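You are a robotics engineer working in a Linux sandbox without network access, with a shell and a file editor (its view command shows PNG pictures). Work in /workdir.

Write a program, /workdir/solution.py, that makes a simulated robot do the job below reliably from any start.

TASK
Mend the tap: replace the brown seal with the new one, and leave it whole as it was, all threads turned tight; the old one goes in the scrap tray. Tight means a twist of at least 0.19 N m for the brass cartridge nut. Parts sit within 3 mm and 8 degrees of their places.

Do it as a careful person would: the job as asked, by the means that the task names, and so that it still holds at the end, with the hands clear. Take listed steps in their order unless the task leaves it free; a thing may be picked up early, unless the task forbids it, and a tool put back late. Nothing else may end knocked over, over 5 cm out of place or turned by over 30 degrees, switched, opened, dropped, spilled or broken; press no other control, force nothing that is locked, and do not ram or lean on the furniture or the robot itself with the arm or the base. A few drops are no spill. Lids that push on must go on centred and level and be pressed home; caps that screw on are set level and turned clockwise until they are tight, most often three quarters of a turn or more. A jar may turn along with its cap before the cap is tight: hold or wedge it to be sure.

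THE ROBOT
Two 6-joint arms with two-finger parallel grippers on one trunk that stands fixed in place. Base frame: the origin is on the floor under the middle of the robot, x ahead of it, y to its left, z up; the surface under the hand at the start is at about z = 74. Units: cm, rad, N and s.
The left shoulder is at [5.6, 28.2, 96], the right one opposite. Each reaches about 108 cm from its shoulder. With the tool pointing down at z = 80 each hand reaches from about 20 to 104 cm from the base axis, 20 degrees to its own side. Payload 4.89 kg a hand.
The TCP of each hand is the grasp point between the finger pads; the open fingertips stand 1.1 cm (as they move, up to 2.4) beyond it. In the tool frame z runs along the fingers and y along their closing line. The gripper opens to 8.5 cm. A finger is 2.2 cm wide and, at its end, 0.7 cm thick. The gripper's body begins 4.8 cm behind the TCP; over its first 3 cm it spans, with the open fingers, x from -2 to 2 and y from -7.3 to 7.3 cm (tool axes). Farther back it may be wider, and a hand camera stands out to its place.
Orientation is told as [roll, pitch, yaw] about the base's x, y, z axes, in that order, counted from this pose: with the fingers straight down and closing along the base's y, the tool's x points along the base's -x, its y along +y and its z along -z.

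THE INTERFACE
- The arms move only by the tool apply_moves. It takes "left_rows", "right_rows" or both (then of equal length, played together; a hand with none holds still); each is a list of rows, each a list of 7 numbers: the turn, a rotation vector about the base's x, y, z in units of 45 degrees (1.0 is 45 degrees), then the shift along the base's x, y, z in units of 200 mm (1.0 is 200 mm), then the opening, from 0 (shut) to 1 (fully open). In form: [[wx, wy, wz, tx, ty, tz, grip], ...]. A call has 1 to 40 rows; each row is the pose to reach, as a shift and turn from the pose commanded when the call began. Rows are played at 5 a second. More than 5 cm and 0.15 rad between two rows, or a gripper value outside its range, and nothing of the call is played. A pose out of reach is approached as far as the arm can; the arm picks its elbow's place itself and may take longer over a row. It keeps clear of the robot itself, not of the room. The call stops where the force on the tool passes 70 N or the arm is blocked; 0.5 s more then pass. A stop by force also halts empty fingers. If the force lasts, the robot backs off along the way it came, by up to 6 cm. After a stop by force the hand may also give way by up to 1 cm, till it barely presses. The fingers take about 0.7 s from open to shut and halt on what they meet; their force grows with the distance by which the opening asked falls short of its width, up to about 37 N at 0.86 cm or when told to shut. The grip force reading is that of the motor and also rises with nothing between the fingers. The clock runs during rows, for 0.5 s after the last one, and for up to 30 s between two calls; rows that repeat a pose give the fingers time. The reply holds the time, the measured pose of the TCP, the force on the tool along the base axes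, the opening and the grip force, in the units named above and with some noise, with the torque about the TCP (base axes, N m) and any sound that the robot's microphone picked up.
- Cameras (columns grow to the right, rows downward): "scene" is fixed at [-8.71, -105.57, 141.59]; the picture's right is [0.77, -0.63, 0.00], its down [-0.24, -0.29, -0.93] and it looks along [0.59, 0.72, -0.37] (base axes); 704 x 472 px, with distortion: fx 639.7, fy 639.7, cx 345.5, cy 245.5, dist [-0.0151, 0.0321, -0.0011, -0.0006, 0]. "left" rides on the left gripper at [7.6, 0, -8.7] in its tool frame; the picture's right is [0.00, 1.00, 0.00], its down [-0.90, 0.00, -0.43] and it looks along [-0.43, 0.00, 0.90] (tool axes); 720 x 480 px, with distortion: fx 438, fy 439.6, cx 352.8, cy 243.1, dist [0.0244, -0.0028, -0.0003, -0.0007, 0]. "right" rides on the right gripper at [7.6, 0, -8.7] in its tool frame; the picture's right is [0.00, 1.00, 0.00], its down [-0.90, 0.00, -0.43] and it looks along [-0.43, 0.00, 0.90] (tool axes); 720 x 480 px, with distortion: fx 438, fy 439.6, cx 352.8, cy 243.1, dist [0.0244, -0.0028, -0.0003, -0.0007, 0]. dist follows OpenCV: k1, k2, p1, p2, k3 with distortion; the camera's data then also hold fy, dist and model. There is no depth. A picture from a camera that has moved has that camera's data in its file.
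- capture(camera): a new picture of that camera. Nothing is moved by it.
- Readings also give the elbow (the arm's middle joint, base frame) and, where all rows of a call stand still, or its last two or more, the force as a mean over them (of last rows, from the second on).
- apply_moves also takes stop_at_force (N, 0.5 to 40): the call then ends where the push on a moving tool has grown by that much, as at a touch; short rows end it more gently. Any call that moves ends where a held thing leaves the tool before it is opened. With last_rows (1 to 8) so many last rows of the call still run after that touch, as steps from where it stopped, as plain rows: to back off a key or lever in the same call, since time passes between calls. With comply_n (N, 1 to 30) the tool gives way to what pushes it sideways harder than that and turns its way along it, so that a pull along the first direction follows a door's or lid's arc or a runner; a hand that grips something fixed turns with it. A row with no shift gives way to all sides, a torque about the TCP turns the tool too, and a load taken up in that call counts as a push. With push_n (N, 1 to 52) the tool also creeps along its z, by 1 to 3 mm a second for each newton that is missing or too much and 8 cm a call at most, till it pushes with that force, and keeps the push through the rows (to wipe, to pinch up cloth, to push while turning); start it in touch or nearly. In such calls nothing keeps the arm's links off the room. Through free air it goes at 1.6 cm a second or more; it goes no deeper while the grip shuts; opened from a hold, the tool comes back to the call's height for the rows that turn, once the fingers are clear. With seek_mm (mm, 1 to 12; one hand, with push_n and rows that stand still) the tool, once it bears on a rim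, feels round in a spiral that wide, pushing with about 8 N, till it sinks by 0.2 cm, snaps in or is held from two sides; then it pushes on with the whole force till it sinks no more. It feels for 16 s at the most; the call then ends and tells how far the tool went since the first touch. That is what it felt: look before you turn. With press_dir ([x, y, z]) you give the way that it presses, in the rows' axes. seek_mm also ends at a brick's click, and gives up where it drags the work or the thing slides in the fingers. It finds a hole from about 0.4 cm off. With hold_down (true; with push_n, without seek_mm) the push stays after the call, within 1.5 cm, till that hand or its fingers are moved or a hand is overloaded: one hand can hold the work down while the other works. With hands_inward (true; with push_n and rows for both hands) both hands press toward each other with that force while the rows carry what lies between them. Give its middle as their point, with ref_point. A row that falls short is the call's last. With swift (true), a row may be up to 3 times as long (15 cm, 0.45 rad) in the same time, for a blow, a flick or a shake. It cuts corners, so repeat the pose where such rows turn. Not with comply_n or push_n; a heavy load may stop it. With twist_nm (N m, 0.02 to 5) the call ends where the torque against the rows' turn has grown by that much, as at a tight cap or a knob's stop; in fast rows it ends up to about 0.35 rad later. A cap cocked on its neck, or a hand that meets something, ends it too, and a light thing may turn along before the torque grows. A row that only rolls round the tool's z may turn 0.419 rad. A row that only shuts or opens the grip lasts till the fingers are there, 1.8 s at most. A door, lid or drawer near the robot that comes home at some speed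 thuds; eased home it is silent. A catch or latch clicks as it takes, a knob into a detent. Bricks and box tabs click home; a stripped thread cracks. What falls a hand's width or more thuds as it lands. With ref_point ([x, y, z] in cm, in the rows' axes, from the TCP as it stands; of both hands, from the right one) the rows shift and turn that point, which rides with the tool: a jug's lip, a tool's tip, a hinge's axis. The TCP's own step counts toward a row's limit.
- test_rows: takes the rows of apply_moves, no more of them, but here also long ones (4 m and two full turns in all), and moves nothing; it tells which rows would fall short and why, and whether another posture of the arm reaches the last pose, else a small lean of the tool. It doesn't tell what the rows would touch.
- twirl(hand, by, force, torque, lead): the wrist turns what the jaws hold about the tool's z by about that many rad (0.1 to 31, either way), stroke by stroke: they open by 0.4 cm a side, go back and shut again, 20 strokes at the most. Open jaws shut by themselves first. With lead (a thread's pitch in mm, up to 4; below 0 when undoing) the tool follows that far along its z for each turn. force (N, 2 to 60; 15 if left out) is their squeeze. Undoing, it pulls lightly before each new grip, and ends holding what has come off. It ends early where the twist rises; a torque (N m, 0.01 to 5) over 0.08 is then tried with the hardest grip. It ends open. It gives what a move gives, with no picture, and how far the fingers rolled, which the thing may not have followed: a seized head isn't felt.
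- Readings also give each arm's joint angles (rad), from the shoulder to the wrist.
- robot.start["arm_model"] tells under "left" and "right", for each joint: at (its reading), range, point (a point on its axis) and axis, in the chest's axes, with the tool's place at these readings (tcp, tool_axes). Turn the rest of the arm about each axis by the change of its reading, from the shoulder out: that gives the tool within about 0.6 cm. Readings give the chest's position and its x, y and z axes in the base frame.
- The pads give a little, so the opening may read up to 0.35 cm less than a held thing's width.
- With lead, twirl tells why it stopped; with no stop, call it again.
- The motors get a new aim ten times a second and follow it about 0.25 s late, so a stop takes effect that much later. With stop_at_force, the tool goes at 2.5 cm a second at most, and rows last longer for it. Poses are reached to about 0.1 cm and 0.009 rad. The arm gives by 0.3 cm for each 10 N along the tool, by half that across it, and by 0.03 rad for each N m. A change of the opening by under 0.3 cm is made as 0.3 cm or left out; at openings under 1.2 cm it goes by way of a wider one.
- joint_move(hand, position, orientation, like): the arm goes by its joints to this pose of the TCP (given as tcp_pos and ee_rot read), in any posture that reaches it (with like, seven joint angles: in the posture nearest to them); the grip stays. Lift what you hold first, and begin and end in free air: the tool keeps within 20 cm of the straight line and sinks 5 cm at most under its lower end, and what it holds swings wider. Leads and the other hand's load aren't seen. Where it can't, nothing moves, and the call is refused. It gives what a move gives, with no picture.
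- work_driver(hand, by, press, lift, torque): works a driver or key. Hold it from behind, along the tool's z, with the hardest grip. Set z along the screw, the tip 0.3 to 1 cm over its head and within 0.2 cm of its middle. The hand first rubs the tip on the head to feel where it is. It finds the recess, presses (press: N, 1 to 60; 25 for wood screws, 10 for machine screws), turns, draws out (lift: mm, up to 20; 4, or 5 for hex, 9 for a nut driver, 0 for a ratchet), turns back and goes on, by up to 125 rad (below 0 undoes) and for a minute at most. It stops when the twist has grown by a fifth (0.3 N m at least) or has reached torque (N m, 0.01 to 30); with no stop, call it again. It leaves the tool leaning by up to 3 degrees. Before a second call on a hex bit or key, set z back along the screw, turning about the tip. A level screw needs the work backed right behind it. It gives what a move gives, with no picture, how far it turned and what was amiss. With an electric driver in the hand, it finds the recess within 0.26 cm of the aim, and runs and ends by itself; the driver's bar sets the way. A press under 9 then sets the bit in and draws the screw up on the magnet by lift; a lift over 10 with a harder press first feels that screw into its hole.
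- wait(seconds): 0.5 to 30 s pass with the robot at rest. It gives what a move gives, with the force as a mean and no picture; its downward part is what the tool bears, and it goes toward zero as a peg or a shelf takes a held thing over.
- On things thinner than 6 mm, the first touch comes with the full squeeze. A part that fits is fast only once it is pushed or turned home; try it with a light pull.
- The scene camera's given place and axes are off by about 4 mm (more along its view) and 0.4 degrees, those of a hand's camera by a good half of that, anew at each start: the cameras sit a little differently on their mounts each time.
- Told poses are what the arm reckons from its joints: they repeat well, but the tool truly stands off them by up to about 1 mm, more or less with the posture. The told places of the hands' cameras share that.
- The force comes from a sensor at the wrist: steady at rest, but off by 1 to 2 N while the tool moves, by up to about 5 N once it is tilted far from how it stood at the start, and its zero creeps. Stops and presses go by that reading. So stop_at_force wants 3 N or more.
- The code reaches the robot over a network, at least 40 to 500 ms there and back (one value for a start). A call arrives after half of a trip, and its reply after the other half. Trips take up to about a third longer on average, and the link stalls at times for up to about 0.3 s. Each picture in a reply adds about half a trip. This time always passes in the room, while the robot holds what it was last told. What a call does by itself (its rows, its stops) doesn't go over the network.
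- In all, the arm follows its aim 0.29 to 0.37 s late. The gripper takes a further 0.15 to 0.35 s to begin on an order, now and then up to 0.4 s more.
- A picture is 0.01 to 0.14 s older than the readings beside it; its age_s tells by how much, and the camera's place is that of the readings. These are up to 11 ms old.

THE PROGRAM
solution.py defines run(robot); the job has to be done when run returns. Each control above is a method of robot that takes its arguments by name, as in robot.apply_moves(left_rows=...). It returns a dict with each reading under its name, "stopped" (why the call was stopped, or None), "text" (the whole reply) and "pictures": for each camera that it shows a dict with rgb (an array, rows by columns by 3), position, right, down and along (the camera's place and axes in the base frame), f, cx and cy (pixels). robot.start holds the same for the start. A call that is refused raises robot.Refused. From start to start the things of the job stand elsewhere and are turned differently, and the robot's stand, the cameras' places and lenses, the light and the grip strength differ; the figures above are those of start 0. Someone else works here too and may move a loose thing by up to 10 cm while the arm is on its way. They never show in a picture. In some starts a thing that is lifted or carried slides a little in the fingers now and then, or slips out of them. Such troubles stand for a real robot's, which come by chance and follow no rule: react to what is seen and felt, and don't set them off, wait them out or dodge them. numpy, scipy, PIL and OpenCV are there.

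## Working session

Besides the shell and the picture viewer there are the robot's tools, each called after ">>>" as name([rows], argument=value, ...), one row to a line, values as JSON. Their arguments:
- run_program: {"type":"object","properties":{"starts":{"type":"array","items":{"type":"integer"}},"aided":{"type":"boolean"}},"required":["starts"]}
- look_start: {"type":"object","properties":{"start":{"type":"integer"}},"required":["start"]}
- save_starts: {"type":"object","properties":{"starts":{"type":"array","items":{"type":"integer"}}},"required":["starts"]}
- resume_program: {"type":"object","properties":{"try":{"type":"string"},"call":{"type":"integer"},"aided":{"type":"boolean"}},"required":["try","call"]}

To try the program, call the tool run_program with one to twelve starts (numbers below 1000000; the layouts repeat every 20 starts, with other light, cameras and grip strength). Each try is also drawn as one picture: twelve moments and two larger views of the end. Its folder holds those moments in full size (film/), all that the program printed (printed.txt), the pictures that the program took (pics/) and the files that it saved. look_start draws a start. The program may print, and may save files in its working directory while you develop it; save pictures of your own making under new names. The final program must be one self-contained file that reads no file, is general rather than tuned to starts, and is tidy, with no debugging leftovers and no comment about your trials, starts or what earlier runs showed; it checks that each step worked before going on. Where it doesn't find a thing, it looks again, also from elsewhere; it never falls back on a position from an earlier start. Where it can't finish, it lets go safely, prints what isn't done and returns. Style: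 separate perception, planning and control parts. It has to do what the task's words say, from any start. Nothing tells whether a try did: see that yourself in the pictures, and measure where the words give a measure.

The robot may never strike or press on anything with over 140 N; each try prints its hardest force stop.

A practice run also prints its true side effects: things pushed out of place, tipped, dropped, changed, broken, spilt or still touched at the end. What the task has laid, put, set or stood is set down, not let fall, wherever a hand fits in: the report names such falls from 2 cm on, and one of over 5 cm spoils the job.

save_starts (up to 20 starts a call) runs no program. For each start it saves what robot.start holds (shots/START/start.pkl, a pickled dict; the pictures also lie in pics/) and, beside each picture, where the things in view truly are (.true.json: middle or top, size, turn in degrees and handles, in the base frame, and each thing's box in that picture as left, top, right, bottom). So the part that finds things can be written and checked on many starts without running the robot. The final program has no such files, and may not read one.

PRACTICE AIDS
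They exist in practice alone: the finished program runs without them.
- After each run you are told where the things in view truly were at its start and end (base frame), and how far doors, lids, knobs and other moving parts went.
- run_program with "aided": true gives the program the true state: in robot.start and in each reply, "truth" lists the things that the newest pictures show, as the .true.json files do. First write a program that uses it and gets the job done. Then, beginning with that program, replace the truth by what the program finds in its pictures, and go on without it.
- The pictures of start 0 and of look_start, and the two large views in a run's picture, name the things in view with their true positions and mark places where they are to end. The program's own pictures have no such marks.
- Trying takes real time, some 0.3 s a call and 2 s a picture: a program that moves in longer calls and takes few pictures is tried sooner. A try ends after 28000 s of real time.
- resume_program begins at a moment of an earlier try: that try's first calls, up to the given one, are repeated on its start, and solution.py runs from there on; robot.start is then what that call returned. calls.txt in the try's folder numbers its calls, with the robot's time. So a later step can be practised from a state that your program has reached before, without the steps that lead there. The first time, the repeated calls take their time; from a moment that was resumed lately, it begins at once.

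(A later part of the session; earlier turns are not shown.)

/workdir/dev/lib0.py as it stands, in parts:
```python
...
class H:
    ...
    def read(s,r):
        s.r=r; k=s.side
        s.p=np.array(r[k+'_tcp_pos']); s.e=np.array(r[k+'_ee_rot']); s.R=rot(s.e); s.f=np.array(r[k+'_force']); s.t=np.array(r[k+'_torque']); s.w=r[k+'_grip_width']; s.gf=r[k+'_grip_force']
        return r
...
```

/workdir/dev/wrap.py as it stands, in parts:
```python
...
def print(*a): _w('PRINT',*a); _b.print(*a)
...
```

```bash
cd /workdir; cat > dev/g.sh <<'E'
#!/bin/bash
# compact log view: drops looks/travel of searches, merges SEE lines
python - "$@" <<'P'
import sys,re
L=open(f'/workdir/runs/{sys.argv[1]}/log.txt').read().splitlines(); pat=sys.argv[2] if len(sys.argv)>2 else '.'
see=[]
def flush():
    if see:
        best={}
        for n,xy,lv,sc in see:
            if n not in best or sc>best[n][2]: best[n]=(xy,lv,sc)
        b=max(best,key=lambda n:best[n][2])
        print('   SEE',b,best[b][0],best[b][1],' '.join(f'{n}={v[2]:.2f}' for n,v in best.items())); see.clear()
for l in L:
    m=re.match(r'\s+SEE (.*?) (\[.*?\]) L(\S+) h\S+ score (\S+)',l)
    if m: see.append((m[1],m[2],m[3],float(m[4]))); continue
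    if re.match(r'\d+ (LOOK|[LR] (find|make_out|arm_for|look_closely))',l) or l.startswith('STATE'):
        if 'LOOK' in l: flush()
        continue
    flush()
    if re.match(r'\d+ [LR]',l) and not re.search(pat,l): continue
    print(re.sub(r'force on.*| tz\S+','',l)[:175])
flush()
P
E
chmod +x dev/g.sh; ./dev/g.sh 052_start13 'pick_anyhow|hand_over' | awk '/STEP take off the dome/{f=1} f||/SEE/' | head -90
```

```text
   SEE lever@90 [80.4, -7.79] 74.5 lever=0.00 lever@180=0.30 lever@90=0.34
   SEE lever@90 [35.96, -4.84] 74.5 lever=0.01 lever@180=0.43 lever@90=0.82
   SEE J-lever@90 [36.21, -4.9] 74.0 J-lever=0.00 J-lever@180=0.33 J-lever@90=0.84
   SEE J-lever [44.25, -4.01] 74.0 J-lever=0.83 J-lever@180=0.44 J-lever@90=0.36
STEP take off the dome
   SEE dome@90 [79.45, -7.45] 74.5 dome=0.26 dome@180=0.45 dome@90=0.64
   SEE J-dome@90 [84.14, -9.24] 74.0 J-dome=0.08 J-dome@180=0.09 J-dome@90=0.38
   SEE dome [82.55, -16.26] 74.0 dome=0.38
   SEE dome@90 [40.79, 17.98] 74.5 dome=0.18 dome@180=0.08 dome@90=0.91
   SEE J-dome@90 [41.05, 18.45] 74.0 J-dome=0.16 J-dome@180=0.08 J-dome@90=0.82
63 R pick_anyhow 1276.6 p[41.02, 18.44, 77.84] e[0.0, 0.0, 1.53] f[0.8, 0.3, -0.5] a0.0 w1.52 g31.8 [38.9, 18.5, 77.1] T152 Y-86 in[0.02, 2.12, 0.74]  
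64 R pick_anyhow 1279.1 p[41.02, 18.44, 77.84] e[0.0, 0.0, 1.53] f[1.0, 0.2, -0.4] a7.6 w7.64 g0.0 [38.3, 18.6, 75.8] T180 Y-89 in[-0.07, 2.72, 2.05]  
PRINT Trying again to take off the dome: the fingers did not find it.
   SEE dome@90 [79.32, -7.74] 74.5 dome=0.26 dome@180=0.46 dome@90=0.61
   SEE J-dome@90 [84.47, -8.51] 74.0 J-dome=0.08 J-dome@180=0.07 J-dome@90=0.31
   SEE dome [82.41, -16.38] 74.0 dome=0.30
   SEE dome@180 [38.28, 18.52] 74.5 dome=0.53 dome@180=0.82 dome@90=0.60
   SEE J-dome@180 [38.44, 18.6] 74.0 J-dome=0.36 J-dome@180=0.71 J-dome@90=0.50
90 R pick_anyhow 1346.6 p[38.47, 18.57, 77.05] e[0.0, 0.0, 0.03] f[0.0, 0.7, -0.4] a0.0 w5.6 g31.0 [38.3, 18.6, 75.8] T180 Y-89 in[0.17, 0.04, 1.25]  
91 R hand_over 1348.9 p[38.43, 18.61, 95.02] e[-0.0, 0.0, 0.03] f[0.8, 0.7, -0.8] a0.0 w5.6 g30.8 [38.3, 18.6, 93.8] T180 Y-89 in[0.13, -0.0, 1.22]  
92 R hand_over 1351.9 p[49.15, -0.79, 112.06] e[0.0, 0.0, 0.78] f[-0.5, 0.6, -1.0] a0.0 w5.6 g31.2 [49.0, -0.9, 110.8] T180 Y-46 in[0.18, 0.03, 1.26]  
93 R hand_over 1355.6 p[49.12, -0.89, 112.07] e[-0.19, -1.57, 0.97] f[-4.5, -3.0, -0.1] a0.0 w5.6 g32.0 [50.0, 0.0, 111.9] T90 Y-131 in[0.17, 0.01, 1.25]  
94 L hand_over 1360.5 p[59.28, 9.31, 111.96] e[-1.57, -0.0, -0.79] f[1.0, 2.6, -0.1] a7.6 w7.6 g0.1 [50.1, 0.0, 111.8] T90 Y-122 in[-0.1, 0.16, 13.07]  
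95 L hand_over 1363.2 p[50.88, 0.9, 111.99] e[-1.57, -0.0, -0.78] f[1.7, 2.1, -0.8] a7.6 w7.6 g0.0 [50.1, 0.0, 111.8] T90 Y-123 in[-0.08, 0.19, 1.19]  
96 L hand_over 1365.7 p[50.91, 0.89, 111.95] e[-1.57, -0.0, -0.78] f[2.5, 4.0, -0.9] a0.0 w5.6 g31.6 [50.0, 0.0, 112.0] T90 Y-142 in[0.02, -0.05, 1.27]  
97 R hand_over 1368.5 p[49.07, -0.95, 112.17] e[-1.09, -1.57, 1.88] f[-4.0, -2.8, 0.0] a7.6 w7.6 g0.0 [50.0, -0.1, 112.0] T90 Y-136 in[0.17, -0.06, 1.26]  
98 R hand_over 1371.6 p[39.25, -10.74, 111.97] e[-1.15, -1.57, 1.94] f[-3.7, -1.9, 0.6] a7.6 w7.6 g0.1 [50.0, -0.1, 112.0] T90 Y-136 in[-0.04, -0.07, 15.13]  
99 R hand_over 1372.9 p[39.25, -10.73, 111.97] e[-1.06, -1.57, 1.85] f[-3.6, -2.1, 0.5] a7.6 w7.6 g0.1 [50.0, 0.0, 112.0] T90 Y-136 in[-0.04, -0.01, 15.19]  
100 R hand_over 1374.8 p[39.26, -14.79, 111.94] e[0.04, -1.42, 0.68] f[-3.4, -2.4, 0.6] a8.5 w8.48 g0.1 [50.0, -0.1, 112.0] T90 Y-137 in[-2.68, 4.04, 17.54]  
   TEXT ["right hand out of reach, approached as far as the arm can: row 2 (row 2: the arm would meet the robot's body; short by 0.6 cm and 0.017 rad)"] [-0.134, -0.316, 0.0, 
101 R hand_over 1375.8 p[39.26, -14.79, 111.95] e[0.04, -1.42, 0.68] f[-3.5, -2.4, 0.2] a8.5 w8.48 g0.1 [50.0, -0.1, 112.0] T90 Y-136 in[-2.67, 4.02, 17.54]  
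   TEXT ["right hand out of reach, approached as far as the arm can: row 1 (row 1: the arm would meet the robot's body; short by 2.2 cm and 0.087 rad)"] [-0.133, -0.316, 0.0, 
102 R hand_over 1376.9 p[39.26, -14.79, 111.95] e[0.04, -1.42, 0.68] f[-3.4, -2.5, 0.7] a8.5 w8.48 g0.1 [50.0, -0.1, 112.0] T90 Y-136 in[-2.67, 4.04, 17.54]  
   TEXT ["right hand out of reach, approached as far as the arm can: row 1 (row 1: the arm would meet the robot's body; short by 2.4 cm and 0.087 rad)"] [-0.133, -0.316, 0.0, 
PRINT Trying again to take off the dome: the right arm can't get there.
   SEE dome@90 [79.29, -7.72] 74.5 dome=0.21 dome@180=0.45 dome@90=0.62
   SEE J-dome@90 [84.45, -8.48] 74.0 J-dome=0.08 J-dome@180=0.07 J-dome@90=0.31
   SEE dome [82.37, -16.58] 74.0 dome=0.32
   SEE dome@180 [29.05, 10.77] 74.5 dome=0.91 dome@180=0.92 dome@90=0.42
   SEE J-dome@180 [29.17, 10.78] 74.0 J-dome=0.36 J-dome@180=0.57 J-dome@90=0.48
131 R pick_anyhow 1465.4 p[29.19, 10.74, 77.02] e[-0.0, 0.0, 0.09] f[0.3, 0.8, -1.0] a0.0 w5.6 g32.0 [29.1, 10.7, 75.8] T179 Y-77 in[0.09, -0.03, 1.22]  
132 R hand_over 1467.7 p[29.17, 10.74, 95.01] e[-0.0, 0.0, 0.09] f[0.4, 0.7, -1.0] a0.0 w5.6 g31.7 [29.1, 10.7, 93.8] T179 Y-77 in[0.07, -0.03, 1.21]  
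133 R hand_over 1470.8 p[49.13, -0.83, 112.01] e[0.0, -0.0, 0.79] f[-0.2, 1.2, -0.9] a0.0 w5.6 g32.0 [49.0, -0.9, 110.8] T179 Y-37 in[0.14, 0.04, 1.21]  
134 R hand_over 1474.5 p[49.13, -0.82, 112.06] e[0.93, -1.57, -0.15] f[-3.9, -2.9, 0.1] a0.0 w5.6 g31.3 [50.0, 0.0, 112.0] T90 Y44 in[0.06, -0.04, 1.2]  
135 L hand_over 1479.4 p[59.37, 9.3, 111.97] e[-1.57, 0.0, -0.78] f[0.9, 1.8, -0.4] a7.6 w7.6 g0.1 [50.0, 0.0, 111.9] T90 Y43 in[0.07, 0.11, 13.2]  
136 L hand_over 1482.3 p[50.88, 0.9, 112.05] e[-1.57, 0.0, -0.78] f[1.7, 2.3, -0.9] a7.6 w7.6 g0.1 [50.0, 0.0, 111.9] T90 Y43 in[-0.01, 0.15, 1.26]  
137 L hand_over 1484.4 p[50.9, 0.93, 111.95] e[-1.57, 0.0, -0.78] f[1.9, 2.8, 0.0] a0.0 w5.6 g31.4 [50.0, 0.0, 112.0] T90 Y44 in[-0.02, -0.05, 1.29]  
138 R hand_over 1486.5 p[49.15, -0.87, 112.04] e[0.78, -1.57, -0.0] f[-4.0, -3.6, -0.2] a7.6 w7.68 g0.1 [50.0, 0.0, 112.0] T90 Y44 in[0.04, 0.02, 1.22]  
139 R hand_over 1489.6 p[39.27, -10.7, 111.97] e[0.73, -1.57, 0.06] f[-4.2, -2.2, 0.3] a7.6 w7.68 g0.2 [50.0, 0.0, 112.0] T90 Y44 in[-0.05, -0.03, 15.15]  
140 R hand_over 1490.9 p[39.27, -10.69, 111.97] e[0.73, -1.57, 0.05] f[-4.1, -2.1, 0.6] a7.6 w7.68 g0.1 [50.0, 0.0, 112.0] T90 Y44 in[-0.05, 0.01, 15.15]  
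141 R hand_over 1492.9 p[39.28, -14.63, 111.99] e[0.02, -1.43, 0.69] f[-3.8, -2.7, 0.0] a8.5 w8.52 g0.2 [49.9, 0.0, 112.0] T90 Y44 in[-2.45, 4.05, 17.45]  
   TEXT ["right hand out of reach, approached as far as the arm can: row 2 (row 2: the arm would meet the robot's body; short by 0.7 cm and 0.035 rad)"] [-0.122, -0.293, 0.0, 
142 R hand_over 1493.9 p[39.29, -14.63, 111.99] e[0.02, -1.43, 0.69] f[-3.8, -2.7, 0.3] a8.5 w8.52 g0.0 [49.9, 0.0, 112.0] T90 Y44 in[-2.43, 4.08, 17.44]  
   TEXT ["right hand out of reach, approached as far as the arm can: row 1 (row 1: the arm would meet the robot's body; short by 2.2 cm and 0.087 rad)"] [-0.122, -0.293, 0.0, 
143 R hand_over 1495.0 p[39.29, -14.63, 111.99] e[0.02, -1.43, 0.69] f[-3.7, -2.6, 0.2] a8.5 w8.52 g0.1 [49.9, 0.0, 112.0] T90 Y44 in[-2.43, 4.08, 17.44]  
   TEXT ["right hand out of reach, approached as far as the arm can: row 1 (row 1: the arm would meet the robot's body; short by 2.4 cm and 0.087 rad)"] [-0.122, -0.293, 0.0, 
PRINT Trying again to take off the dome: the right arm can't get there.
   SEE dome@90 [79.37, -7.48] 74.5 dome=0.28 dome@180=0.44 dome@90=0.65
   SEE J-dome@90 [83.91, -9.33] 74.6 J-dome=0.08 J-dome@180=0.08 J-dome@90=0.35
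   SEE dome [82.43, -16.47] 74.0 dome=0.33
   SEE dome@180 [32.09, -3.34] 74.5 dome=0.73 dome@180=0.92 dome@90=0.53
   SEE J-dome@180 [32.29, -3.34] 74.0 J-dome=0.34 J-dome@180=0.74 J-dome@90=0.50
172 R pick_anyhow 1582.9 p[32.27, -3.35, 77.0] e[0.0, 0.0, -0.12] f[0.6, 0.5, -0.3] a0.0 w5.6 g31.5 [32.2, -3.3, 75.8] T180 Y12 in[0.08, 0.04, 1.2]  
173 R hand_over 1585.2 p[32.22, -3.38, 94.98] e[0.0, 0.0, -0.12] f[0.2, 0.2, -1.2] a0.0 w5.6 g31.8 [32.1, -3.4, 93.8] T180 Y12 in[0.12, -0.03, 1.18]  
174 R hand_over 1588.1 p[49.16, -0.88, 111.95] e[0.0, 0.0, 0.78] f[0.3, 1.1, -1.5] a0.0 w5.6 g31.3 [49.1, -1.0, 110.8] T180 Y63 in[0.12, -0.04, 1.15]  
175 R hand_over 1591.8 p[49.15, -0.82, 112.03] e[-0.31, -1.57, 1.1] f[-4.9, -3.7, -0.5] a0.0 w5.6 g31.4 [50.0, 0.0, 111.9] T90 Y45 in[0.13, -0.02, 1.18]  
176 L hand_over 1597.0 p[59.3, 9.35, 111.97] e[-1.57, 0.0, -0.79] f[1.8, 1.9, -0.3] a7.6 w7.64 g0.1 [50.0, 0.0, 111.9] T90 Y45 in[-0.08, 0.07, 13.19]  
177 L hand_over 1599.7 p[50.87, 0.91, 112.01] e[-1.57, 0.0, -0.79] f[1.9, 2.2, 0.1] a7.6 w7.64 g0.0 [50.0, 0.0, 111.9] T90 Y45 in[-0.04, 0.11, 1.26]  
178 L hand_over 1602.4 p[50.86, 0.86, 111.9] e[-1.57, 0.0, -0.79] f[1.9, 4.3, -0.1] a0.0 w5.6 g31.7 [50.0, -0.1, 111.9] T90 Y45 in[-0.08, 0.0, 1.29]  
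179 R hand_over 1604.5 p[49.15, -0.87, 112.03] e[-0.8, -1.57, 1.58] f[-4.9, -2.8, -0.2] a7.6 w7.6 g0.0 [50.0, -0.1, 111.9] T91 Y45 in[0.13, -0.05, 1.15]  
180 R hand_over 1607.6 p[39.25, -10.75, 111.98] e[-0.89, -1.57, 1.68] f[-3.5, -3.0, -0.5] a7.6 w7.6 g0.0 [50.0, -0.1, 111.9] T91 Y45 in[0.06, -0.02, 15.13]  
181 R hand_over 1608.9 p[39.26, -10.74, 111.98] e[-0.8, -1.57, 1.58] f[-3.6, -3.4, -0.3] a7.6 w7.6 g0.1 [50.0, -0.1, 112.0] T91 Y45 in[-0.04, -0.02, 15.12]  
182 R hand_over 1610.9 p[39.31, -14.67, 111.95] e[0.03, -1.43, 0.69] f[-3.5, -2.9, 0.6] a8.5 w8.48 g0.0 [50.0, -0.1, 111.9] T91 Y45 in[-2.41, 4.03, 17.45]  
   TEXT ["right hand out of reach, approached as far as the arm can: row 2 (row 2: the arm would meet the robot's body; short by 0.7 cm and 0.035 rad)"] [-0.12, -0.293, 0.0, 2
183 R hand_over 1612.0 p[39.32, -14.67, 111.94] e[0.03, -1.43, 0.69] f[-3.6, -2.8, 0.7] a8.5 w8.48 g0.1 [50.0, -0.1, 111.9] T91 Y45 in[-2.43, 4.06, 17.43]  
   TEXT ["right hand out of reach, approached as far as the arm can: row 1 (row 1: the arm would meet the robot's body; short by 2.2 cm and 0.087 rad)"] [-0.12, -0.291, 0.0, 2
184 R hand_over 1613.1 p[39.32, -14.67, 111.95] e[0.03, -1.43, 0.69] f[-3.9, -3.0, 0.5] a8.5 w8.48 g0.1 [50.0, -0.1, 111.9] T91 Y45 in[-2.42, 4.06, 17.44]  
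   TEXT ["right hand out of reach, approached as far as the arm can: row 1 (row 1: the arm would meet the robot's body; short by 2.4 cm and 0.087 rad)"] [-0.12, -0.291, 0.0, 2
PRINT Trying again to take off the dome: the right arm can't get there.
   SEE dome@90 [79.29, -7.71] 74.5 dome=0.24 dome@180=0.44 dome@90=0.61
   SEE J-dome@90 [84.47, -8.52] 74.0 J-dome=0.08 J-dome@180=0.06 J-dome@90=0.31
   SEE dome [82.42, -16.51] 74.0 dome=0.34
   SEE dome@90 [53.92, 11.21] 74.5 dome=0.16 dome@180=0.12 dome@90=0.33
   SEE dome@90 [78.31, -22.62] 74.5 dome=0.28 dome@180=0.55 dome@90=0.80
   SEE J-dome@90 [82.06, -24.12] 74.0 J-dome=0.19 J-dome@180=0.11 J-dome@90=0.34
   SEE dome [81.77, -20.03] 74.0 dome=0.47
   SEE dome [70.14, 1.45] 74.5 dome=0.20 dome@180=0.10 dome@90=0.20
   SEE dome@90 [42.55, 6.46] 74.5 dome=0.22 dome@180=0.16 dome@90=0.86
   SEE J-dome@90 [43.12, 6.02] 74.6 J-dome=0.14 J-dome@180=0.08 J-dome@90=0.40
228 R pick_anyhow 1735.7 p[43.09, 6.0, 78.42] e[0.0, -0.0, 0.98] f[0.7, 0.1, -1.4] a0.0 w6.2 g31.6 [43.2, 6.5, 76.8] T90 Y-88 in[-0.47, 0.19, 1.62]  
```

```bash
cd /workdir; wc -l src/*.py; cat src/a_head.py src/b_see.py
```

```text
   52 src/a_head.py
  194 src/b_see.py
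  274 src/c_plan.py
  706 src/d_ctl.py
 1226 total
"""Mends the tap: strips it, swaps the brown seal for the new one and builds it up again.

Lengths are in cm and angles in rad, in the base frame. A heading is a direction on the table,
counted from the x axis. A hand's angles are its (yaw, pitch, roll); at yaw 0 its camera is on the
robot's side, and a positive pitch leans the hand away from its camera's side, camera on top.
"""

from dataclasses import dataclass, replace
from functools import partial

import cv2
import numpy as np
from scipy.spatial.transform import Rotation

TABLE = 74.0
PLATE_TOP = TABLE + 1.2
TRAY_FLOOR = TABLE + 0.4
RAIL_TOP = TABLE + 1.4
THREAD_TOP = TABLE + 10.5
TAP_TOP = TABLE + 16.0
OPEN = 8.5


def toward(heading):
    return np.array([np.cos(heading), np.sin(heading)])


def wrap(angle):
    return (angle + np.pi) % (2 * np.pi) - np.pi


def distance(a, b):
    return np.linalg.norm(np.subtract(a, b), axis=-1)


def grid(*axes):
    return np.stack(np.meshgrid(*axes, indexing="ij"), -1).reshape(-1, len(axes))


def tool_axes(yaw, pitch=0.0, roll=0.0):
    return Rotation.from_euler("xyz", [roll, pitch, yaw]).as_matrix() @ np.diag([-1.0, 1.0, -1.0])


def finger_points(opening):
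    """Corners of the two fingers with their links, in the tool frame."""
    tip = 2.4 - 1.3 * (opening / OPEN) ** 2.5
    inner = opening / 2
    outline = [(1.1, inner, tip), (1.1, inner + 0.8, tip), (1.2, inner, tip - 3.7),
               (1.4, inner + 1.9, tip - 3.7), (2.0, inner + 2.8, -4.8), (2.0, inner + 3.0, -6.5)]
    return [np.array([(sx * x, sy * y, z) for x, y, z in outline for sx in (-1, 1)]) for sy in (-1, 1)]


# ======================================================================================
# Perception
# ======================================================================================

def ramp(values, zero, one):
    return np.clip((values - zero) / (one - zero), 0, 1)


class View:
    """A hand camera's picture, as one map for each kind of surface.

    Colours are taken relative to the wooden top, which cancels brightness and colour cast.
    Chrome that faces up mirrors the ceiling and so counts as grey. `hidden` holds the corner
    points of the solids that are known to be in the way; the pixels they cover are ignored.
    """

    def __init__(self, picture, hidden):
        self.camera = picture
        rgb = cv2.GaussianBlur(picture["rgb"].astype(np.float32), (0, 0), 1.0)
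        red, green, blue = np.log(rgb + 4).transpose(2, 0, 1)
        warmth, tint, shade = red - blue, green - (red + blue) / 2, (red + green + blue) / 3
        wood = np.abs(tint - np.median(tint[tint > np.percentile(tint, 40)])) < 0.08
        wood &= np.abs(warmth - np.percentile(warmth[wood], 70, method="nearest")) < 0.15
        warmth, tint, shade = (values - np.median(values[wood]) for values in (warmth, tint, shade))
        grey = ramp(warmth, -0.06, -0.38) * ramp(warmth, -0.85, -0.62)
        self.maps = {
            "grey": grey,
            "chrome": grey * ramp(shade, -1.4, -0.8),
            "white": grey * ramp(shade, -0.8, -0.3),
            "black": grey * ramp(shade, -0.1, -0.55),
            "blue": ramp(warmth, -0.55, -0.8),
            "red": ramp(tint, -0.12, -0.27),
            "brass": ramp(warmth, 0.08, 0.3) * ramp(tint, 0.03, 0.12),
            "brown": ramp(warmth, 0.03, 0.16) * ramp(tint, -0.25, -0.13) * ramp(tint, 0.12, 0.05),
        }
        self.free = np.ones(grey.shape, np.uint8)
        for solid in hidden:
            corners = np.stack(self.project(solid), -1)
            cv2.fillConvexPoly(self.free, cv2.convexHull(corners.astype(np.int32)), 0)

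    def project(self, points):
        camera = self.camera
        rays = points - np.array(camera["position"])
        depth = np.maximum(rays @ np.array(camera["along"]), 0.1)
        x, y = (np.clip(rays @ np.array(camera[axis]) / depth, -2, 2) for axis in ("right", "down"))
        k1, k2, p1, p2, k3 = camera.get("dist", [0] * 5)
        r2 = np.minimum(x * x + y * y, 1.5)
        gain = 1 + r2 * (k1 + r2 * (k2 + r2 * k3))
        column = camera["f"] * (x * gain + 2 * p1 * x * y + p2 * (r2 + 2 * x * x)) + camera["cx"]
        row = camera.get("fy", camera["f"]) * (y * gain + 2 * p2 * x * y + p1 * (r2 + 2 * y * y)) + camera["cy"]
        return column.astype(np.float32), row.astype(np.float32)

    def share(self, surface, points, poses):
        """For each pose (x, y, z, heading): how much of `points` shows the surface; NaN if too few are seen."""
        cos, sin = np.cos(poses[:, 3:]), np.sin(poses[:, 3:])
        x, y, z = points.T
        placed = np.stack([x * cos - y * sin, x * sin + y * cos, z + 0 * cos], -1) + poses[:, None, :3]
        pixels = self.project(placed)
        seen = cv2.remap(self.free, *pixels, cv2.INTER_NEAREST)
        values = cv2.remap(self.maps[surface], *pixels, cv2.INTER_LINEAR) * seen
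        return np.where(seen.mean(1) > 0.55, values.sum(1) / np.maximum(seen.sum(1), 1), np.nan)

    def contrast(self, cue, poses):
        """For each pose, from -1 to 1: how well the picture bears the cue out."""
        batches = np.array_split(poses, 1 + len(poses) // 10000)
        scores = [self.share(cue.surface, cue.inside, batch) - self.share(cue.surface, cue.outside, batch)
                  for batch in batches]
        return np.nan_to_num(np.concatenate(scores))


class Survey(list):
    """Views from several sides, taken as one. A cue then fits only at its true height."""

    def contrast(self, cue, poses):
        return np.mean([view.contrast(cue, poses) for view in self], 0)


@dataclass(frozen=True)
class Cue:
    """Points of a thing (x along its heading, z above its underside) that do and don't show a surface."""
    surface: str
    inside: np.ndarray
    outside: np.ndarray


def circles(radii, height, gap=0.0):
    """Points on level circles, less a gap on either side of the heading."""
    angles = gap + (np.arange(24) + 0.5) / 24 * 2 * (np.pi - gap)
    return np.array([(*radius * toward(angle), height) for radius in radii for angle in angles])


def round_cue(surface, height, inside, outside, gap=0.0):
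    return Cue(surface, circles(inside, height, gap), circles(outside, height, gap))


def arm_cue(height, start, end, half_width, aside=0.0, droop=0.0):
    """The upper face of a chrome arm."""
    along, sides = np.linspace(start, end, 12), np.array([[-1], [1]])
    faces = (grid(along, aside + (sides * (half_width + np.array(steps))).ravel(), [height])
             for steps in ((-0.3, -0.12), (0.12, 0.3)))
    return Cue("grey", *(points - np.outer(points[:, 0], [0, 0, droop]) for points in faces))


def barrel_cues(surface, radius, length):
    """A cylinder that lies on its side, across the heading."""
    top = [(radius * np.sin(angle), y, radius * (1 + np.cos(angle)))
           for angle, y in grid(np.linspace(-0.7, 0.7, 7), np.linspace(-1, 1, 5) * (length / 2 - 0.35))]
    ends = grid(np.linspace(-0.7, 0.7, 7) * radius, np.array([-1, 1]) * (length / 2 + 1.1), [radius])
    return (Cue(surface, circles((0.3, 0.9), 2 * radius), circles((radius + 1.5,), radius)),
            Cue(surface, np.array(top), ends))


def box_cue(surface, height, length, width):
    steps = np.linspace(-0.9, 0.9, 9)
    rim = np.vstack([grid(steps, [-1, 1]), grid([-1, 1], steps)])
    return Cue(surface, *(np.array([(*point * (np.array([length, width]) / 2 + margin), height)
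                                    for point in rim for margin in margins])
                          for margins in ((-0.7, -0.25), (0.25, 0.7))))


# A pattern is a tuple of cues. Its first cue looks the same at any heading and picks the candidates.
PLATE = (round_cue("blue", 0.0, (4.0, 4.8), (9.5, 10.5)),)
TRAY = (round_cue("red", 1.5, (4.0, 5.0), (11.0, 12.0)), box_cue("red", 1.8, 17.0, 12.0))
REST = (round_cue("brown", 0.7, (1.2, 3.1), (6.2, 6.8)), box_cue("brown", 0.5, 9.0, 7.0))
LEVER_TOP = (round_cue("grey", 2.55, (1.7, 1.88), (2.12, 2.3), gap=0.65), arm_cue(2.5, 4.8, 8.4, 0.93),
             Cue("red", grid([3.7, 3.9, 4.1], [-0.3], [2.55]), grid([3.7, 3.9, 4.1], [0.4], [2.55])))
DOME_TOP = (round_cue("chrome", 3.6, (1.6, 1.85, 2.1), (0.8, 1.15, 3.1)),
            round_cue("chrome", 3.6, (1.6, 1.85, 2.1), (0.3, 0.8)))
NUT_TOP = (round_cue("brass", 3.0, (1.6, 1.9, 2.15), (2.6, 2.9, 3.2)),
           round_cue("brass", 3.0, (1.6, 1.9, 2.15), (0.7, 1.1)))
WHITE_RING = (round_cue("white", 0.4, (2.3, 2.5), (1.85, 2.95)),)
SPOUT_ARM = arm_cue(3.35, 4.5, 10.5, 1.2)
SPOUT_TOP = (round_cue("grey", 3.4, (2.27, 2.45), (1.95, 2.77), gap=0.5), SPOUT_ARM)
BLACK_RING = (round_cue("black", 0.35, (2.3, 2.5), (1.85, 2.95)),)
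BROWN_RING = (round_cue("brown", 0.35, (2.32, 2.52), (1.85, 3.0)),)

LEVER_BOTTOM = (round_cue("grey", 2.55, (1.7, 1.88), (2.3, 2.5), gap=0.9), arm_cue(0.7, 4.8, 8.4, 0.93))
DOME_BOTTOM = (round_cue("grey", 3.6, (1.85, 2.2, 2.55), (3.0, 3.2)),
               Cue("grey", circles((2.2, 2.55), 3.6), circles((0.4, 0.9), 0.0)))
NUT_BOTTOM = (round_cue("brass", 3.0, (2.1, 2.3), (2.6, 2.9, 3.2)),
              Cue("brass", circles((2.1, 2.3), 3.0), circles((0.4, 0.9), 0.2)))
SPOUT_BOTTOM = (SPOUT_TOP[0], arm_cue(1.45, 4.5, 8.5, 1.2))
LEVER_SIDE = {aside: (*barrel_cues("grey", 2.2, 2.55), arm_cue(3.2, 3.5, 8.4, 0.4, aside, 0.14))
              for aside in (-0.9, 0.9)}
SPOUT_SIDE = {aside: (*barrel_cues("grey", 2.6, 3.5), arm_cue(3.9, 4.0, 9.0, 0.7, aside, 0.11))
              for aside in (-1.0, 1.0)}
DOME_SIDE = barrel_cues("chrome", 2.8, 3.6)
NUT_SIDE = barrel_cues("brass", 2.45, 3.0)


@dataclass(frozen=True)
class Sighting:
    xy: np.ndarray
    level: float
    heading: float
    score: float
    fallen: object = None   # for a part that is not upright: the form in which it lies


def peak(view, cues, poses):
    """The middle of the poses that fit best."""
    scores = np.mean([view.contrast(cue, poses) for cue in cues], 0)
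    weights = np.maximum(scores - scores.max() + 0.02, 0)
    return poses[0] + weights @ (poses - poses[0]) / weights.sum()


def best_heading(view, cues, xy, level):
    poses = grid(xy[:1], xy[1:], [level], np.linspace(-np.pi, np.pi, 180, endpoint=False))
    coarse = poses[np.mean([view.contrast(cue, poses) for cue in cues], 0).argmax()]
    return peak(view, cues, coarse + grid([0], [0], [0], np.linspace(-0.1, 0.1, 41)))


def sighting_at(view, cues, pose):
    return Sighting(pose[:2], pose[2], wrap(pose[3]), min(view.contrast(cue, pose[None])[0] for cue in cues))


def detect(view, pattern, level, centre, reach):
    """The best match of a thing that stands at `level` within `reach` of `centre`."""
    size = np.abs(pattern[0].outside[:, :2]).max()
    steps = np.arange(-reach, reach, size / 12)
    poses = grid(centre[0] + steps, centre[1] + steps, [level], [0.0])
    scores = view.contrast(pattern[0], poses)
    matches = []
    for _ in range(4):
        pose = poses[scores.argmax()]
        scores[distance(poses[:, :2], pose[:2]) < size] = -1
        for span in (size / 4, size / 10, size / 25):
            shifts = np.linspace(-span, span, 11)
            pose = best_heading(view, pattern, pose[:2], level)
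            pose = peak(view, pattern[:2], pose + grid(shifts, shifts, [0], np.array([-0.1, 0, 0.1]) * span))
        matches.append(sighting_at(view, pattern, pose))
    return max(matches, key=lambda match: match.score)
```

```bash
cd /workdir; cat src/c_plan.py
```

```text
# ======================================================================================
# Planning
# ======================================================================================

@dataclass(frozen=True)
class Grip:
    """Where the fingers take a thing."""
    width: float
    height: float           # of the TCP above the thing's underside, with the hand upright
    reach: float = 0.0      # from the thing's axis, along its arm
    aside: float = 0.0      # from the thing's axis, to the left of its arm
    close_to: float = 0.0   # the opening to ask for; rubber is only squashed so far


@dataclass(frozen=True, eq=False)
class Thing:
    name: str
    pattern: tuple
    radius: float
    height: float
    grips: tuple = ()       # the first is the one for fitting it
    seat: float = TABLE     # height of its underside on the tap
    slot: tuple = (0, 0)    # where it is best laid down, from the tap
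    arm: float = 0.0        # length of its arm, from its axis
    roll: float = 0.0       # how far it has rolled over, about its heading

    def upturned(self, pattern, grip):
        return replace(self, roll=np.pi, pattern=pattern, grips=(grip,))

    def on_its_side(self, pattern, grip):
        return replace(self, roll=np.pi / 2, pattern=pattern, grips=(grip,), height=2 * self.radius)


LEVER = Thing("lever", LEVER_TOP, 2.2, 2.55, (Grip(4.4, 2.6), Grip(2.0, 3.0, 4.5)), TABLE + 13.45, (-24, -3), 8.8)
DOME = Thing("dome", DOME_TOP, 2.8, 3.6, (Grip(5.6, 3.0),), TABLE + 9.55, (-28, 19))
NUT = Thing("nut", NUT_TOP, 2.45, 3.0, (Grip(4.9, 3.05),), TABLE + 9.5, (-24, 8))
BEARING = Thing("bearing ring", WHITE_RING, 2.6, 0.7, (Grip(5.2, 2.17),), TABLE + 8.8, (-13, -1))
SPOUT = Thing("spout", SPOUT_TOP, 2.6, 3.5, (Grip(2.6, 3.2, 5.0), Grip(2.6, 3.2, 9.0)), TABLE + 5.3, (-12, 10), 11.8)
OLD_SEAL = Thing("old seal", BROWN_RING, 2.65, 0.7, (Grip(5.3, 2.45, close_to=3.2),), TABLE + 4.6, (-20, 23))
NEW_SEAL = replace(OLD_SEAL, name="new seal", pattern=BLACK_RING, slot=(-18, -14))
SCRAP_TRAY = Thing("scrap tray", TRAY, 6.0, 2.4)
SEAL_REST = Thing("seal rest", REST, 3.5, 1.4)
STACK = (LEVER, DOME, NUT, BEARING, SPOUT)

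# Where a thing may hang on the column short of its seat.
PERCHES = {DOME: NUT.seat + NUT.height, BEARING: THREAD_TOP, SPOUT: THREAD_TOP, OLD_SEAL: THREAD_TOP, NEW_SEAL: THREAD_TOP}

# The forms in which a part may lie after a fall.
FALLEN = {
    LEVER: (LEVER.upturned(LEVER_BOTTOM, Grip(2.0, 2.5, 4.0)),
            *(LEVER.on_its_side(pattern, Grip(0.7, 2.9, 4.0, aside)) for aside, pattern in LEVER_SIDE.items())),
    DOME: (DOME.upturned(DOME_BOTTOM, DOME.grips[0]), DOME.on_its_side(DOME_SIDE, Grip(5.6, 3.8))),
    NUT: (NUT.upturned(NUT_BOTTOM, NUT.grips[0]), NUT.on_its_side(NUT_SIDE, Grip(4.9, 3.5))),
    SPOUT: (SPOUT.upturned(SPOUT_BOTTOM, Grip(2.6, 2.5, 5.0)),
            *(SPOUT.on_its_side(pattern, Grip(1.4, 3.0, 5.0, aside)) for aside, pattern in SPOUT_SIDE.items())),
}

BOXES = {SCRAP_TRAY: (17.0, 12.0, TRAY_FLOOR), SEAL_REST: (9.0, 7.0, RAIL_TOP)}
PLATE_SIZE = np.array([11.0, 14.0])
SAFE = TAP_TOP + 5.0    # at this height of the TCP, the hand and its load pass over everything
HIGH = TAP_TOP + 19.0
MEETING = np.array([50.0, 0.0, TAP_TOP + 22])   # where a part passes from hand to hand
LOOK_GAP = 7.0      # a face this far below the TCP lies in the middle of the hand's picture
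MARGIN = 0.8        # the least gap between the hand and what it is not to touch
SCAN = 22.0         # half the side of the square that one look from high up covers
REACH = 85.0        # from the shoulder's upright axis, with the hand pointing down
LEAN = 0.9          # the pitch at which the fingers reach a seal past the column
ON_COLUMN, AT_THE_TIPS = (0.6, 0, 0.7), (-0.33, 0, 1.5)     # where a seal sits between leaning fingers
WRIST_RANGE = 2.7   # the yaw that the wrist allows to either side of the arm's own heading


def recognise(view, thing, levels, centre, reach):
    """The best match of a thing, upright or fallen, at any of the levels."""
    matches = [replace(detect(view, (form or thing).pattern, level, centre, reach), fallen=form)
               for form in (None, *FALLEN.get(thing, ())) for level in levels]
    return max(matches, key=lambda match: match.score)


def hand_points(opening):
    """Points on the outside of the fingers, the gripper's body and the camera, in the tool frame."""
    body = [(*4.4 * toward(angle), z) for angle in np.arange(8) * np.pi / 4 for z in (-7.8, -12, -17)]
    return np.vstack([*finger_points(opening), grid([-2, 2], [-3, 0, 3], [-4.8]), body,
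                      grid([5.5, 10.0], [-2.5, 0, 2.5], [-7, -11])])


@dataclass(frozen=True)
class Hold:
    """How a thing sits in a hand: the hand's yaw from the thing's heading, and its pitch."""
    grip: Grip
    turn: float = np.pi
    pitch: float = 0.0

    @property
    def opening(self):
        return min(self.grip.width + 2.0, OPEN)

    def hand_pose(self, xy, level, heading):
        """The TCP and the angles for the thing at this place. A leaning pad bears with its lower corner."""
        angles = np.array([heading + self.turn, self.pitch, 0.0])
        tip = finger_points(self.grip.close_to or self.grip.width)[0][0, 2]
        point = [*xy + self.grip.reach * toward(heading) + self.grip.aside * toward(heading + np.pi / 2),
                 level + self.grip.height - tip + 0.3 * abs(np.sin(self.pitch))]
        return point - tool_axes(*angles) @ [-0.8 * np.sign(self.pitch), 0, tip], angles


def leaning_pose(xy, level, yaw, in_hand, pitch=LEAN):
    """The TCP and the angles for a level seal at xy, with its middle at `in_hand` in the tool frame."""
    angles = (yaw, pitch, 0)
    return np.array([*xy, level + OLD_SEAL.height / 2]) - tool_axes(*angles) @ in_hand, angles


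def posts_of(thing, place):
    """A thing as upright cylinders (x, y, radius, bottom, top)."""
    heights = (place.level, place.level + thing.height)
    if thing in BOXES:
        length, width, _ = BOXES[thing]
        along, across = toward(place.heading), toward(place.heading + np.pi / 2)
        spots = grid(np.linspace(-1, 1, 9) * (length / 2 - 0.6), np.linspace(-1, 1, 7) * (width / 2 - 0.6))
        if thing is SCRAP_TRAY:
            spots = spots[(np.abs(spots) > 0.9 * spots.max(0)).any(1)]
        return [(*place.xy + a * along + b * across, 0.8, *heights) for a, b in spots]
    arm = [(*place.xy + step * toward(place.heading), 1.4, *heights) for step in np.arange(3.0, thing.arm - 0.5, 1.0)]
    return [(*place.xy, thing.radius, *heights), *arm]


class Bench:
    """What is known of the bench: the tap's axis, its parts' headings, and where things were last seen."""

    def __init__(self, tap):
        self.tap = tap
        self.headings = {}
        self.places = {}
        self.handled = set()    # the things that may have left their seats

    def seat_of(self, part):
        return Sighting(self.tap, part.seat, self.headings.get(part, np.pi), 1.0)

    def lies_in(self, box, xy, margin):
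        if box not in self.places:
            return False
        place, (length, width, _) = self.places[box], BOXES[box]
        offset = np.abs([(xy - place.xy) @ toward(place.heading + turn) for turn in (0, np.pi / 2)])
        return bool(np.all(offset < np.array([length, width]) / 2 - margin))

    def level(self, xy):
        """The height of the surface that bears a thing at xy."""
        for box, margin in ((SCRAP_TRAY, 0.5), (SEAL_REST, 2.0)):
            if self.lies_in(box, xy, margin):
                return BOXES[box][2]
        return PLATE_TOP if np.all(np.abs(xy - self.tap) < PLATE_SIZE / 2) else TABLE

    def levels_on_tap(self, thing):
        """The heights at which a thing may be on the column, from the top down."""
        return [PERCHES[thing], thing.seat] if thing in self.handled and thing in PERCHES else [thing.seat]

    def posts(self, but):
        """The tap's column and the known things as upright cylinders (x, y, radius, bottom, top)."""
        things = [posts_of(thing, place) for thing, place in self.places.items() if thing not in but]
        return np.vstack([[(*self.tap, 2.8, PLATE_TOP, TAP_TOP)], *things])

    def solids(self, thing):
        """Corner points of what may hide a thing, or be mistaken for it."""
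        harmless = [*BOXES, thing] if thing in STACK else [*BOXES, OLD_SEAL, NEW_SEAL]
        rim = np.array([toward(angle) for angle in np.arange(8) * np.pi / 4])
        return [np.array([(*(x, y) + radius * point, z) for point in rim for z in heights])
                for x, y, radius, *heights in self.posts(harmless)]

    def gap(self, points, but):
        """The least distance from the points to anything but the given thing."""
        posts = self.posts([but])
        beside = distance(points[:, None, :2], posts[:, :2]) - posts[:, 2]
        return np.maximum(beside, points[:, None, 2] - posts[:, 4]).min()

    def hand_gap(self, tcp, angles, opening, but):
        return self.gap(tcp + hand_points(opening) @ tool_axes(*angles).T, but)


def bearing(shoulder, point):
    return np.arctan2(*(point[:2] - shoulder)[::-1])


def wrist_allows(shoulder, point, yaw):
    return abs(wrap(yaw - bearing(shoulder, point))) < WRIST_RANGE


def plan_look(bench, shoulder, thing, place):
    """The TCP and the angles for a close look at a thing: as low as LOOK_GAP where there is room."""
    best = place.heading + np.pi if thing.arm else 0.0
    lowest = place.level + thing.height + (20.0 if thing is SCRAP_TRAY else LOOK_GAP)
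    for z in (lowest, max(lowest, TAP_TOP + 4)):
        for turn in (0, 0.8, -0.8, 1.6, -1.6):
            tcp, yaw = np.array([*place.xy, z]), best + turn
            if wrist_allows(shoulder, tcp, yaw) and bench.hand_gap(tcp, (yaw, 0, 0), OPEN, thing) > MARGIN:
                return tcp, (yaw, 0, 0)
    return np.array([*place.xy, TAP_TOP + 10]), (0, 0, 0)


def plan_survey(shoulder, xy):
    """Three poses from which the camera looks at a spot at a slant, each from another side."""
    yaws = bearing(shoulder, xy) + np.array([-1.9, 0, 1.9])
    return [(np.array([*xy - 4.5 * toward(yaw), SAFE]), (yaw, 0, 0)) for yaw in yaws]


def fitting_hold(bench, shoulder, part, place):
    """The hold in which a part goes on the tap, if it can be had where the part lies."""
    hold = Hold(part.grips[0])
    if place.fallen or place.level != TABLE or distance(place.xy, shoulder) > REACH:
        return None
    if plan_look(bench, shoulder, part, place)[0][2] > TABLE + part.height + LOOK_GAP + 0.1:
        return None
    for heading in [place.heading] if part.arm else np.pi + np.linspace(0, np.pi / 2, 4):
        tcp, angles = hold.hand_pose(place.xy, place.level, heading)
        if not wrist_allows(shoulder, tcp, angles[0]) or bench.hand_gap(tcp, angles, hold.opening, part) < MARGIN:
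            return None
    return hold


def any_hold(bench, shoulder, thing, place):
    """The hold that keeps the hand clearest of other things; a round thing's heading is left as given."""
    def merit(hold):
        tcp, angles = hold.hand_pose(place.xy, place.level, place.heading)
        if not wrist_allows(shoulder, tcp, angles[0]):
            return -np.inf
        gap = min(bench.hand_gap(tcp, angles, hold.opening, thing), 1.5)
        return gap - abs(hold.pitch) - 0.3 * thing.grips.index(hold.grip) - 0.05 * abs(wrap(angles[0]))

    turns = (np.pi, 0.0) if thing.arm else (np.pi / 2, -np.pi / 2) if 0 < thing.roll < np.pi else np.arange(24) * np.pi / 12
    pitches = (0.0,) if thing.roll else (0.0, 0.5, -0.5)
    return max((Hold(grip, turn, pitch) for grip in thing.grips for turn in turns for pitch in pitches), key=merit)


def plan_handover(part, form, hold, side):
    """How a fallen part passes to the other hand, which is to hold it upright; `side` is 1 from the left hand.

    Each hand leans by half of the part's roll, on a diagonal that keeps both wrists from lining up.
    The giver holds the part by its arm; where there is none, the two pairs of fingers cross.
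    Gives the giver's pose, the taker's pose and the taker's hold.
    """
    def presenting(thing, how, angles):
        tcp, upright = how.hand_pose(np.zeros(2), -thing.height / 2, 0.0)
        return MEETING + tool_axes(*angles) @ tool_axes(*upright).T @ tcp, angles

    yaw, lean = side * np.pi / 4, form.roll / 2
    taken = Hold(Grip(2 * part.radius, min(part.height, 3.0)), hold.turn if part.arm else np.pi)
    giving = (yaw, 0, -side * lean) if part.arm else (-yaw, -lean, 0)
    return presenting(form, hold, giving), presenting(part, taken, (yaw, 0, side * lean)), taken


def free_slot(bench, shoulder, part, hold):
    """A place in front of the tap, as near to the part's own slot as there is room."""
    def merit(place):
        posts = np.array(posts_of(part, place))
        room = bench.gap(np.c_[posts[:, :2], np.full(len(posts), TABLE)], part) - part.radius
        tcp, angles = hold.hand_pose(place.xy, TABLE, place.heading)
        gap = bench.hand_gap(tcp, angles, hold.opening, part)
        return 10 * min(room, 3.5) + 20 * min(gap, 1.5) - distance(place.xy, bench.tap + part.slot)

    heading = bench.headings[part] if part.arm else -hold.turn + (np.pi / 2 if hold.pitch > 0 else 0)
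    spots = np.vstack([part.slot, grid(np.arange(-30, -11, 3), np.arange(-20, 24, 3))])
    return max((Sighting(bench.tap + spot, TABLE, heading, 1.0) for spot in spots), key=merit)


def plan_search(bench, thing):
    """Spots to look down from: where the thing was last seen, round the tap, then all over the bench.

    Each comes with the middle of the square to scan, which ends short of the leaflets behind the tap.
    """
    around = [(-14, 0), (-30, 8), (-5, 0), (-12, 24), (-32, 28), (2, 20), (0, -18), (-14, -26), (-32, -20)]
    spots = [bench.places[thing].xy - (5, 0)] if thing in bench.places else []
    spots += [bench.tap + spot for spot in around]
    limits = bench.tap + np.array([(-46, -46), (12, 46)]) + [[SCAN], [-SCAN]]
    return [(spot, np.clip(spot + (4, 0), *limits)) for spot in spots]
```

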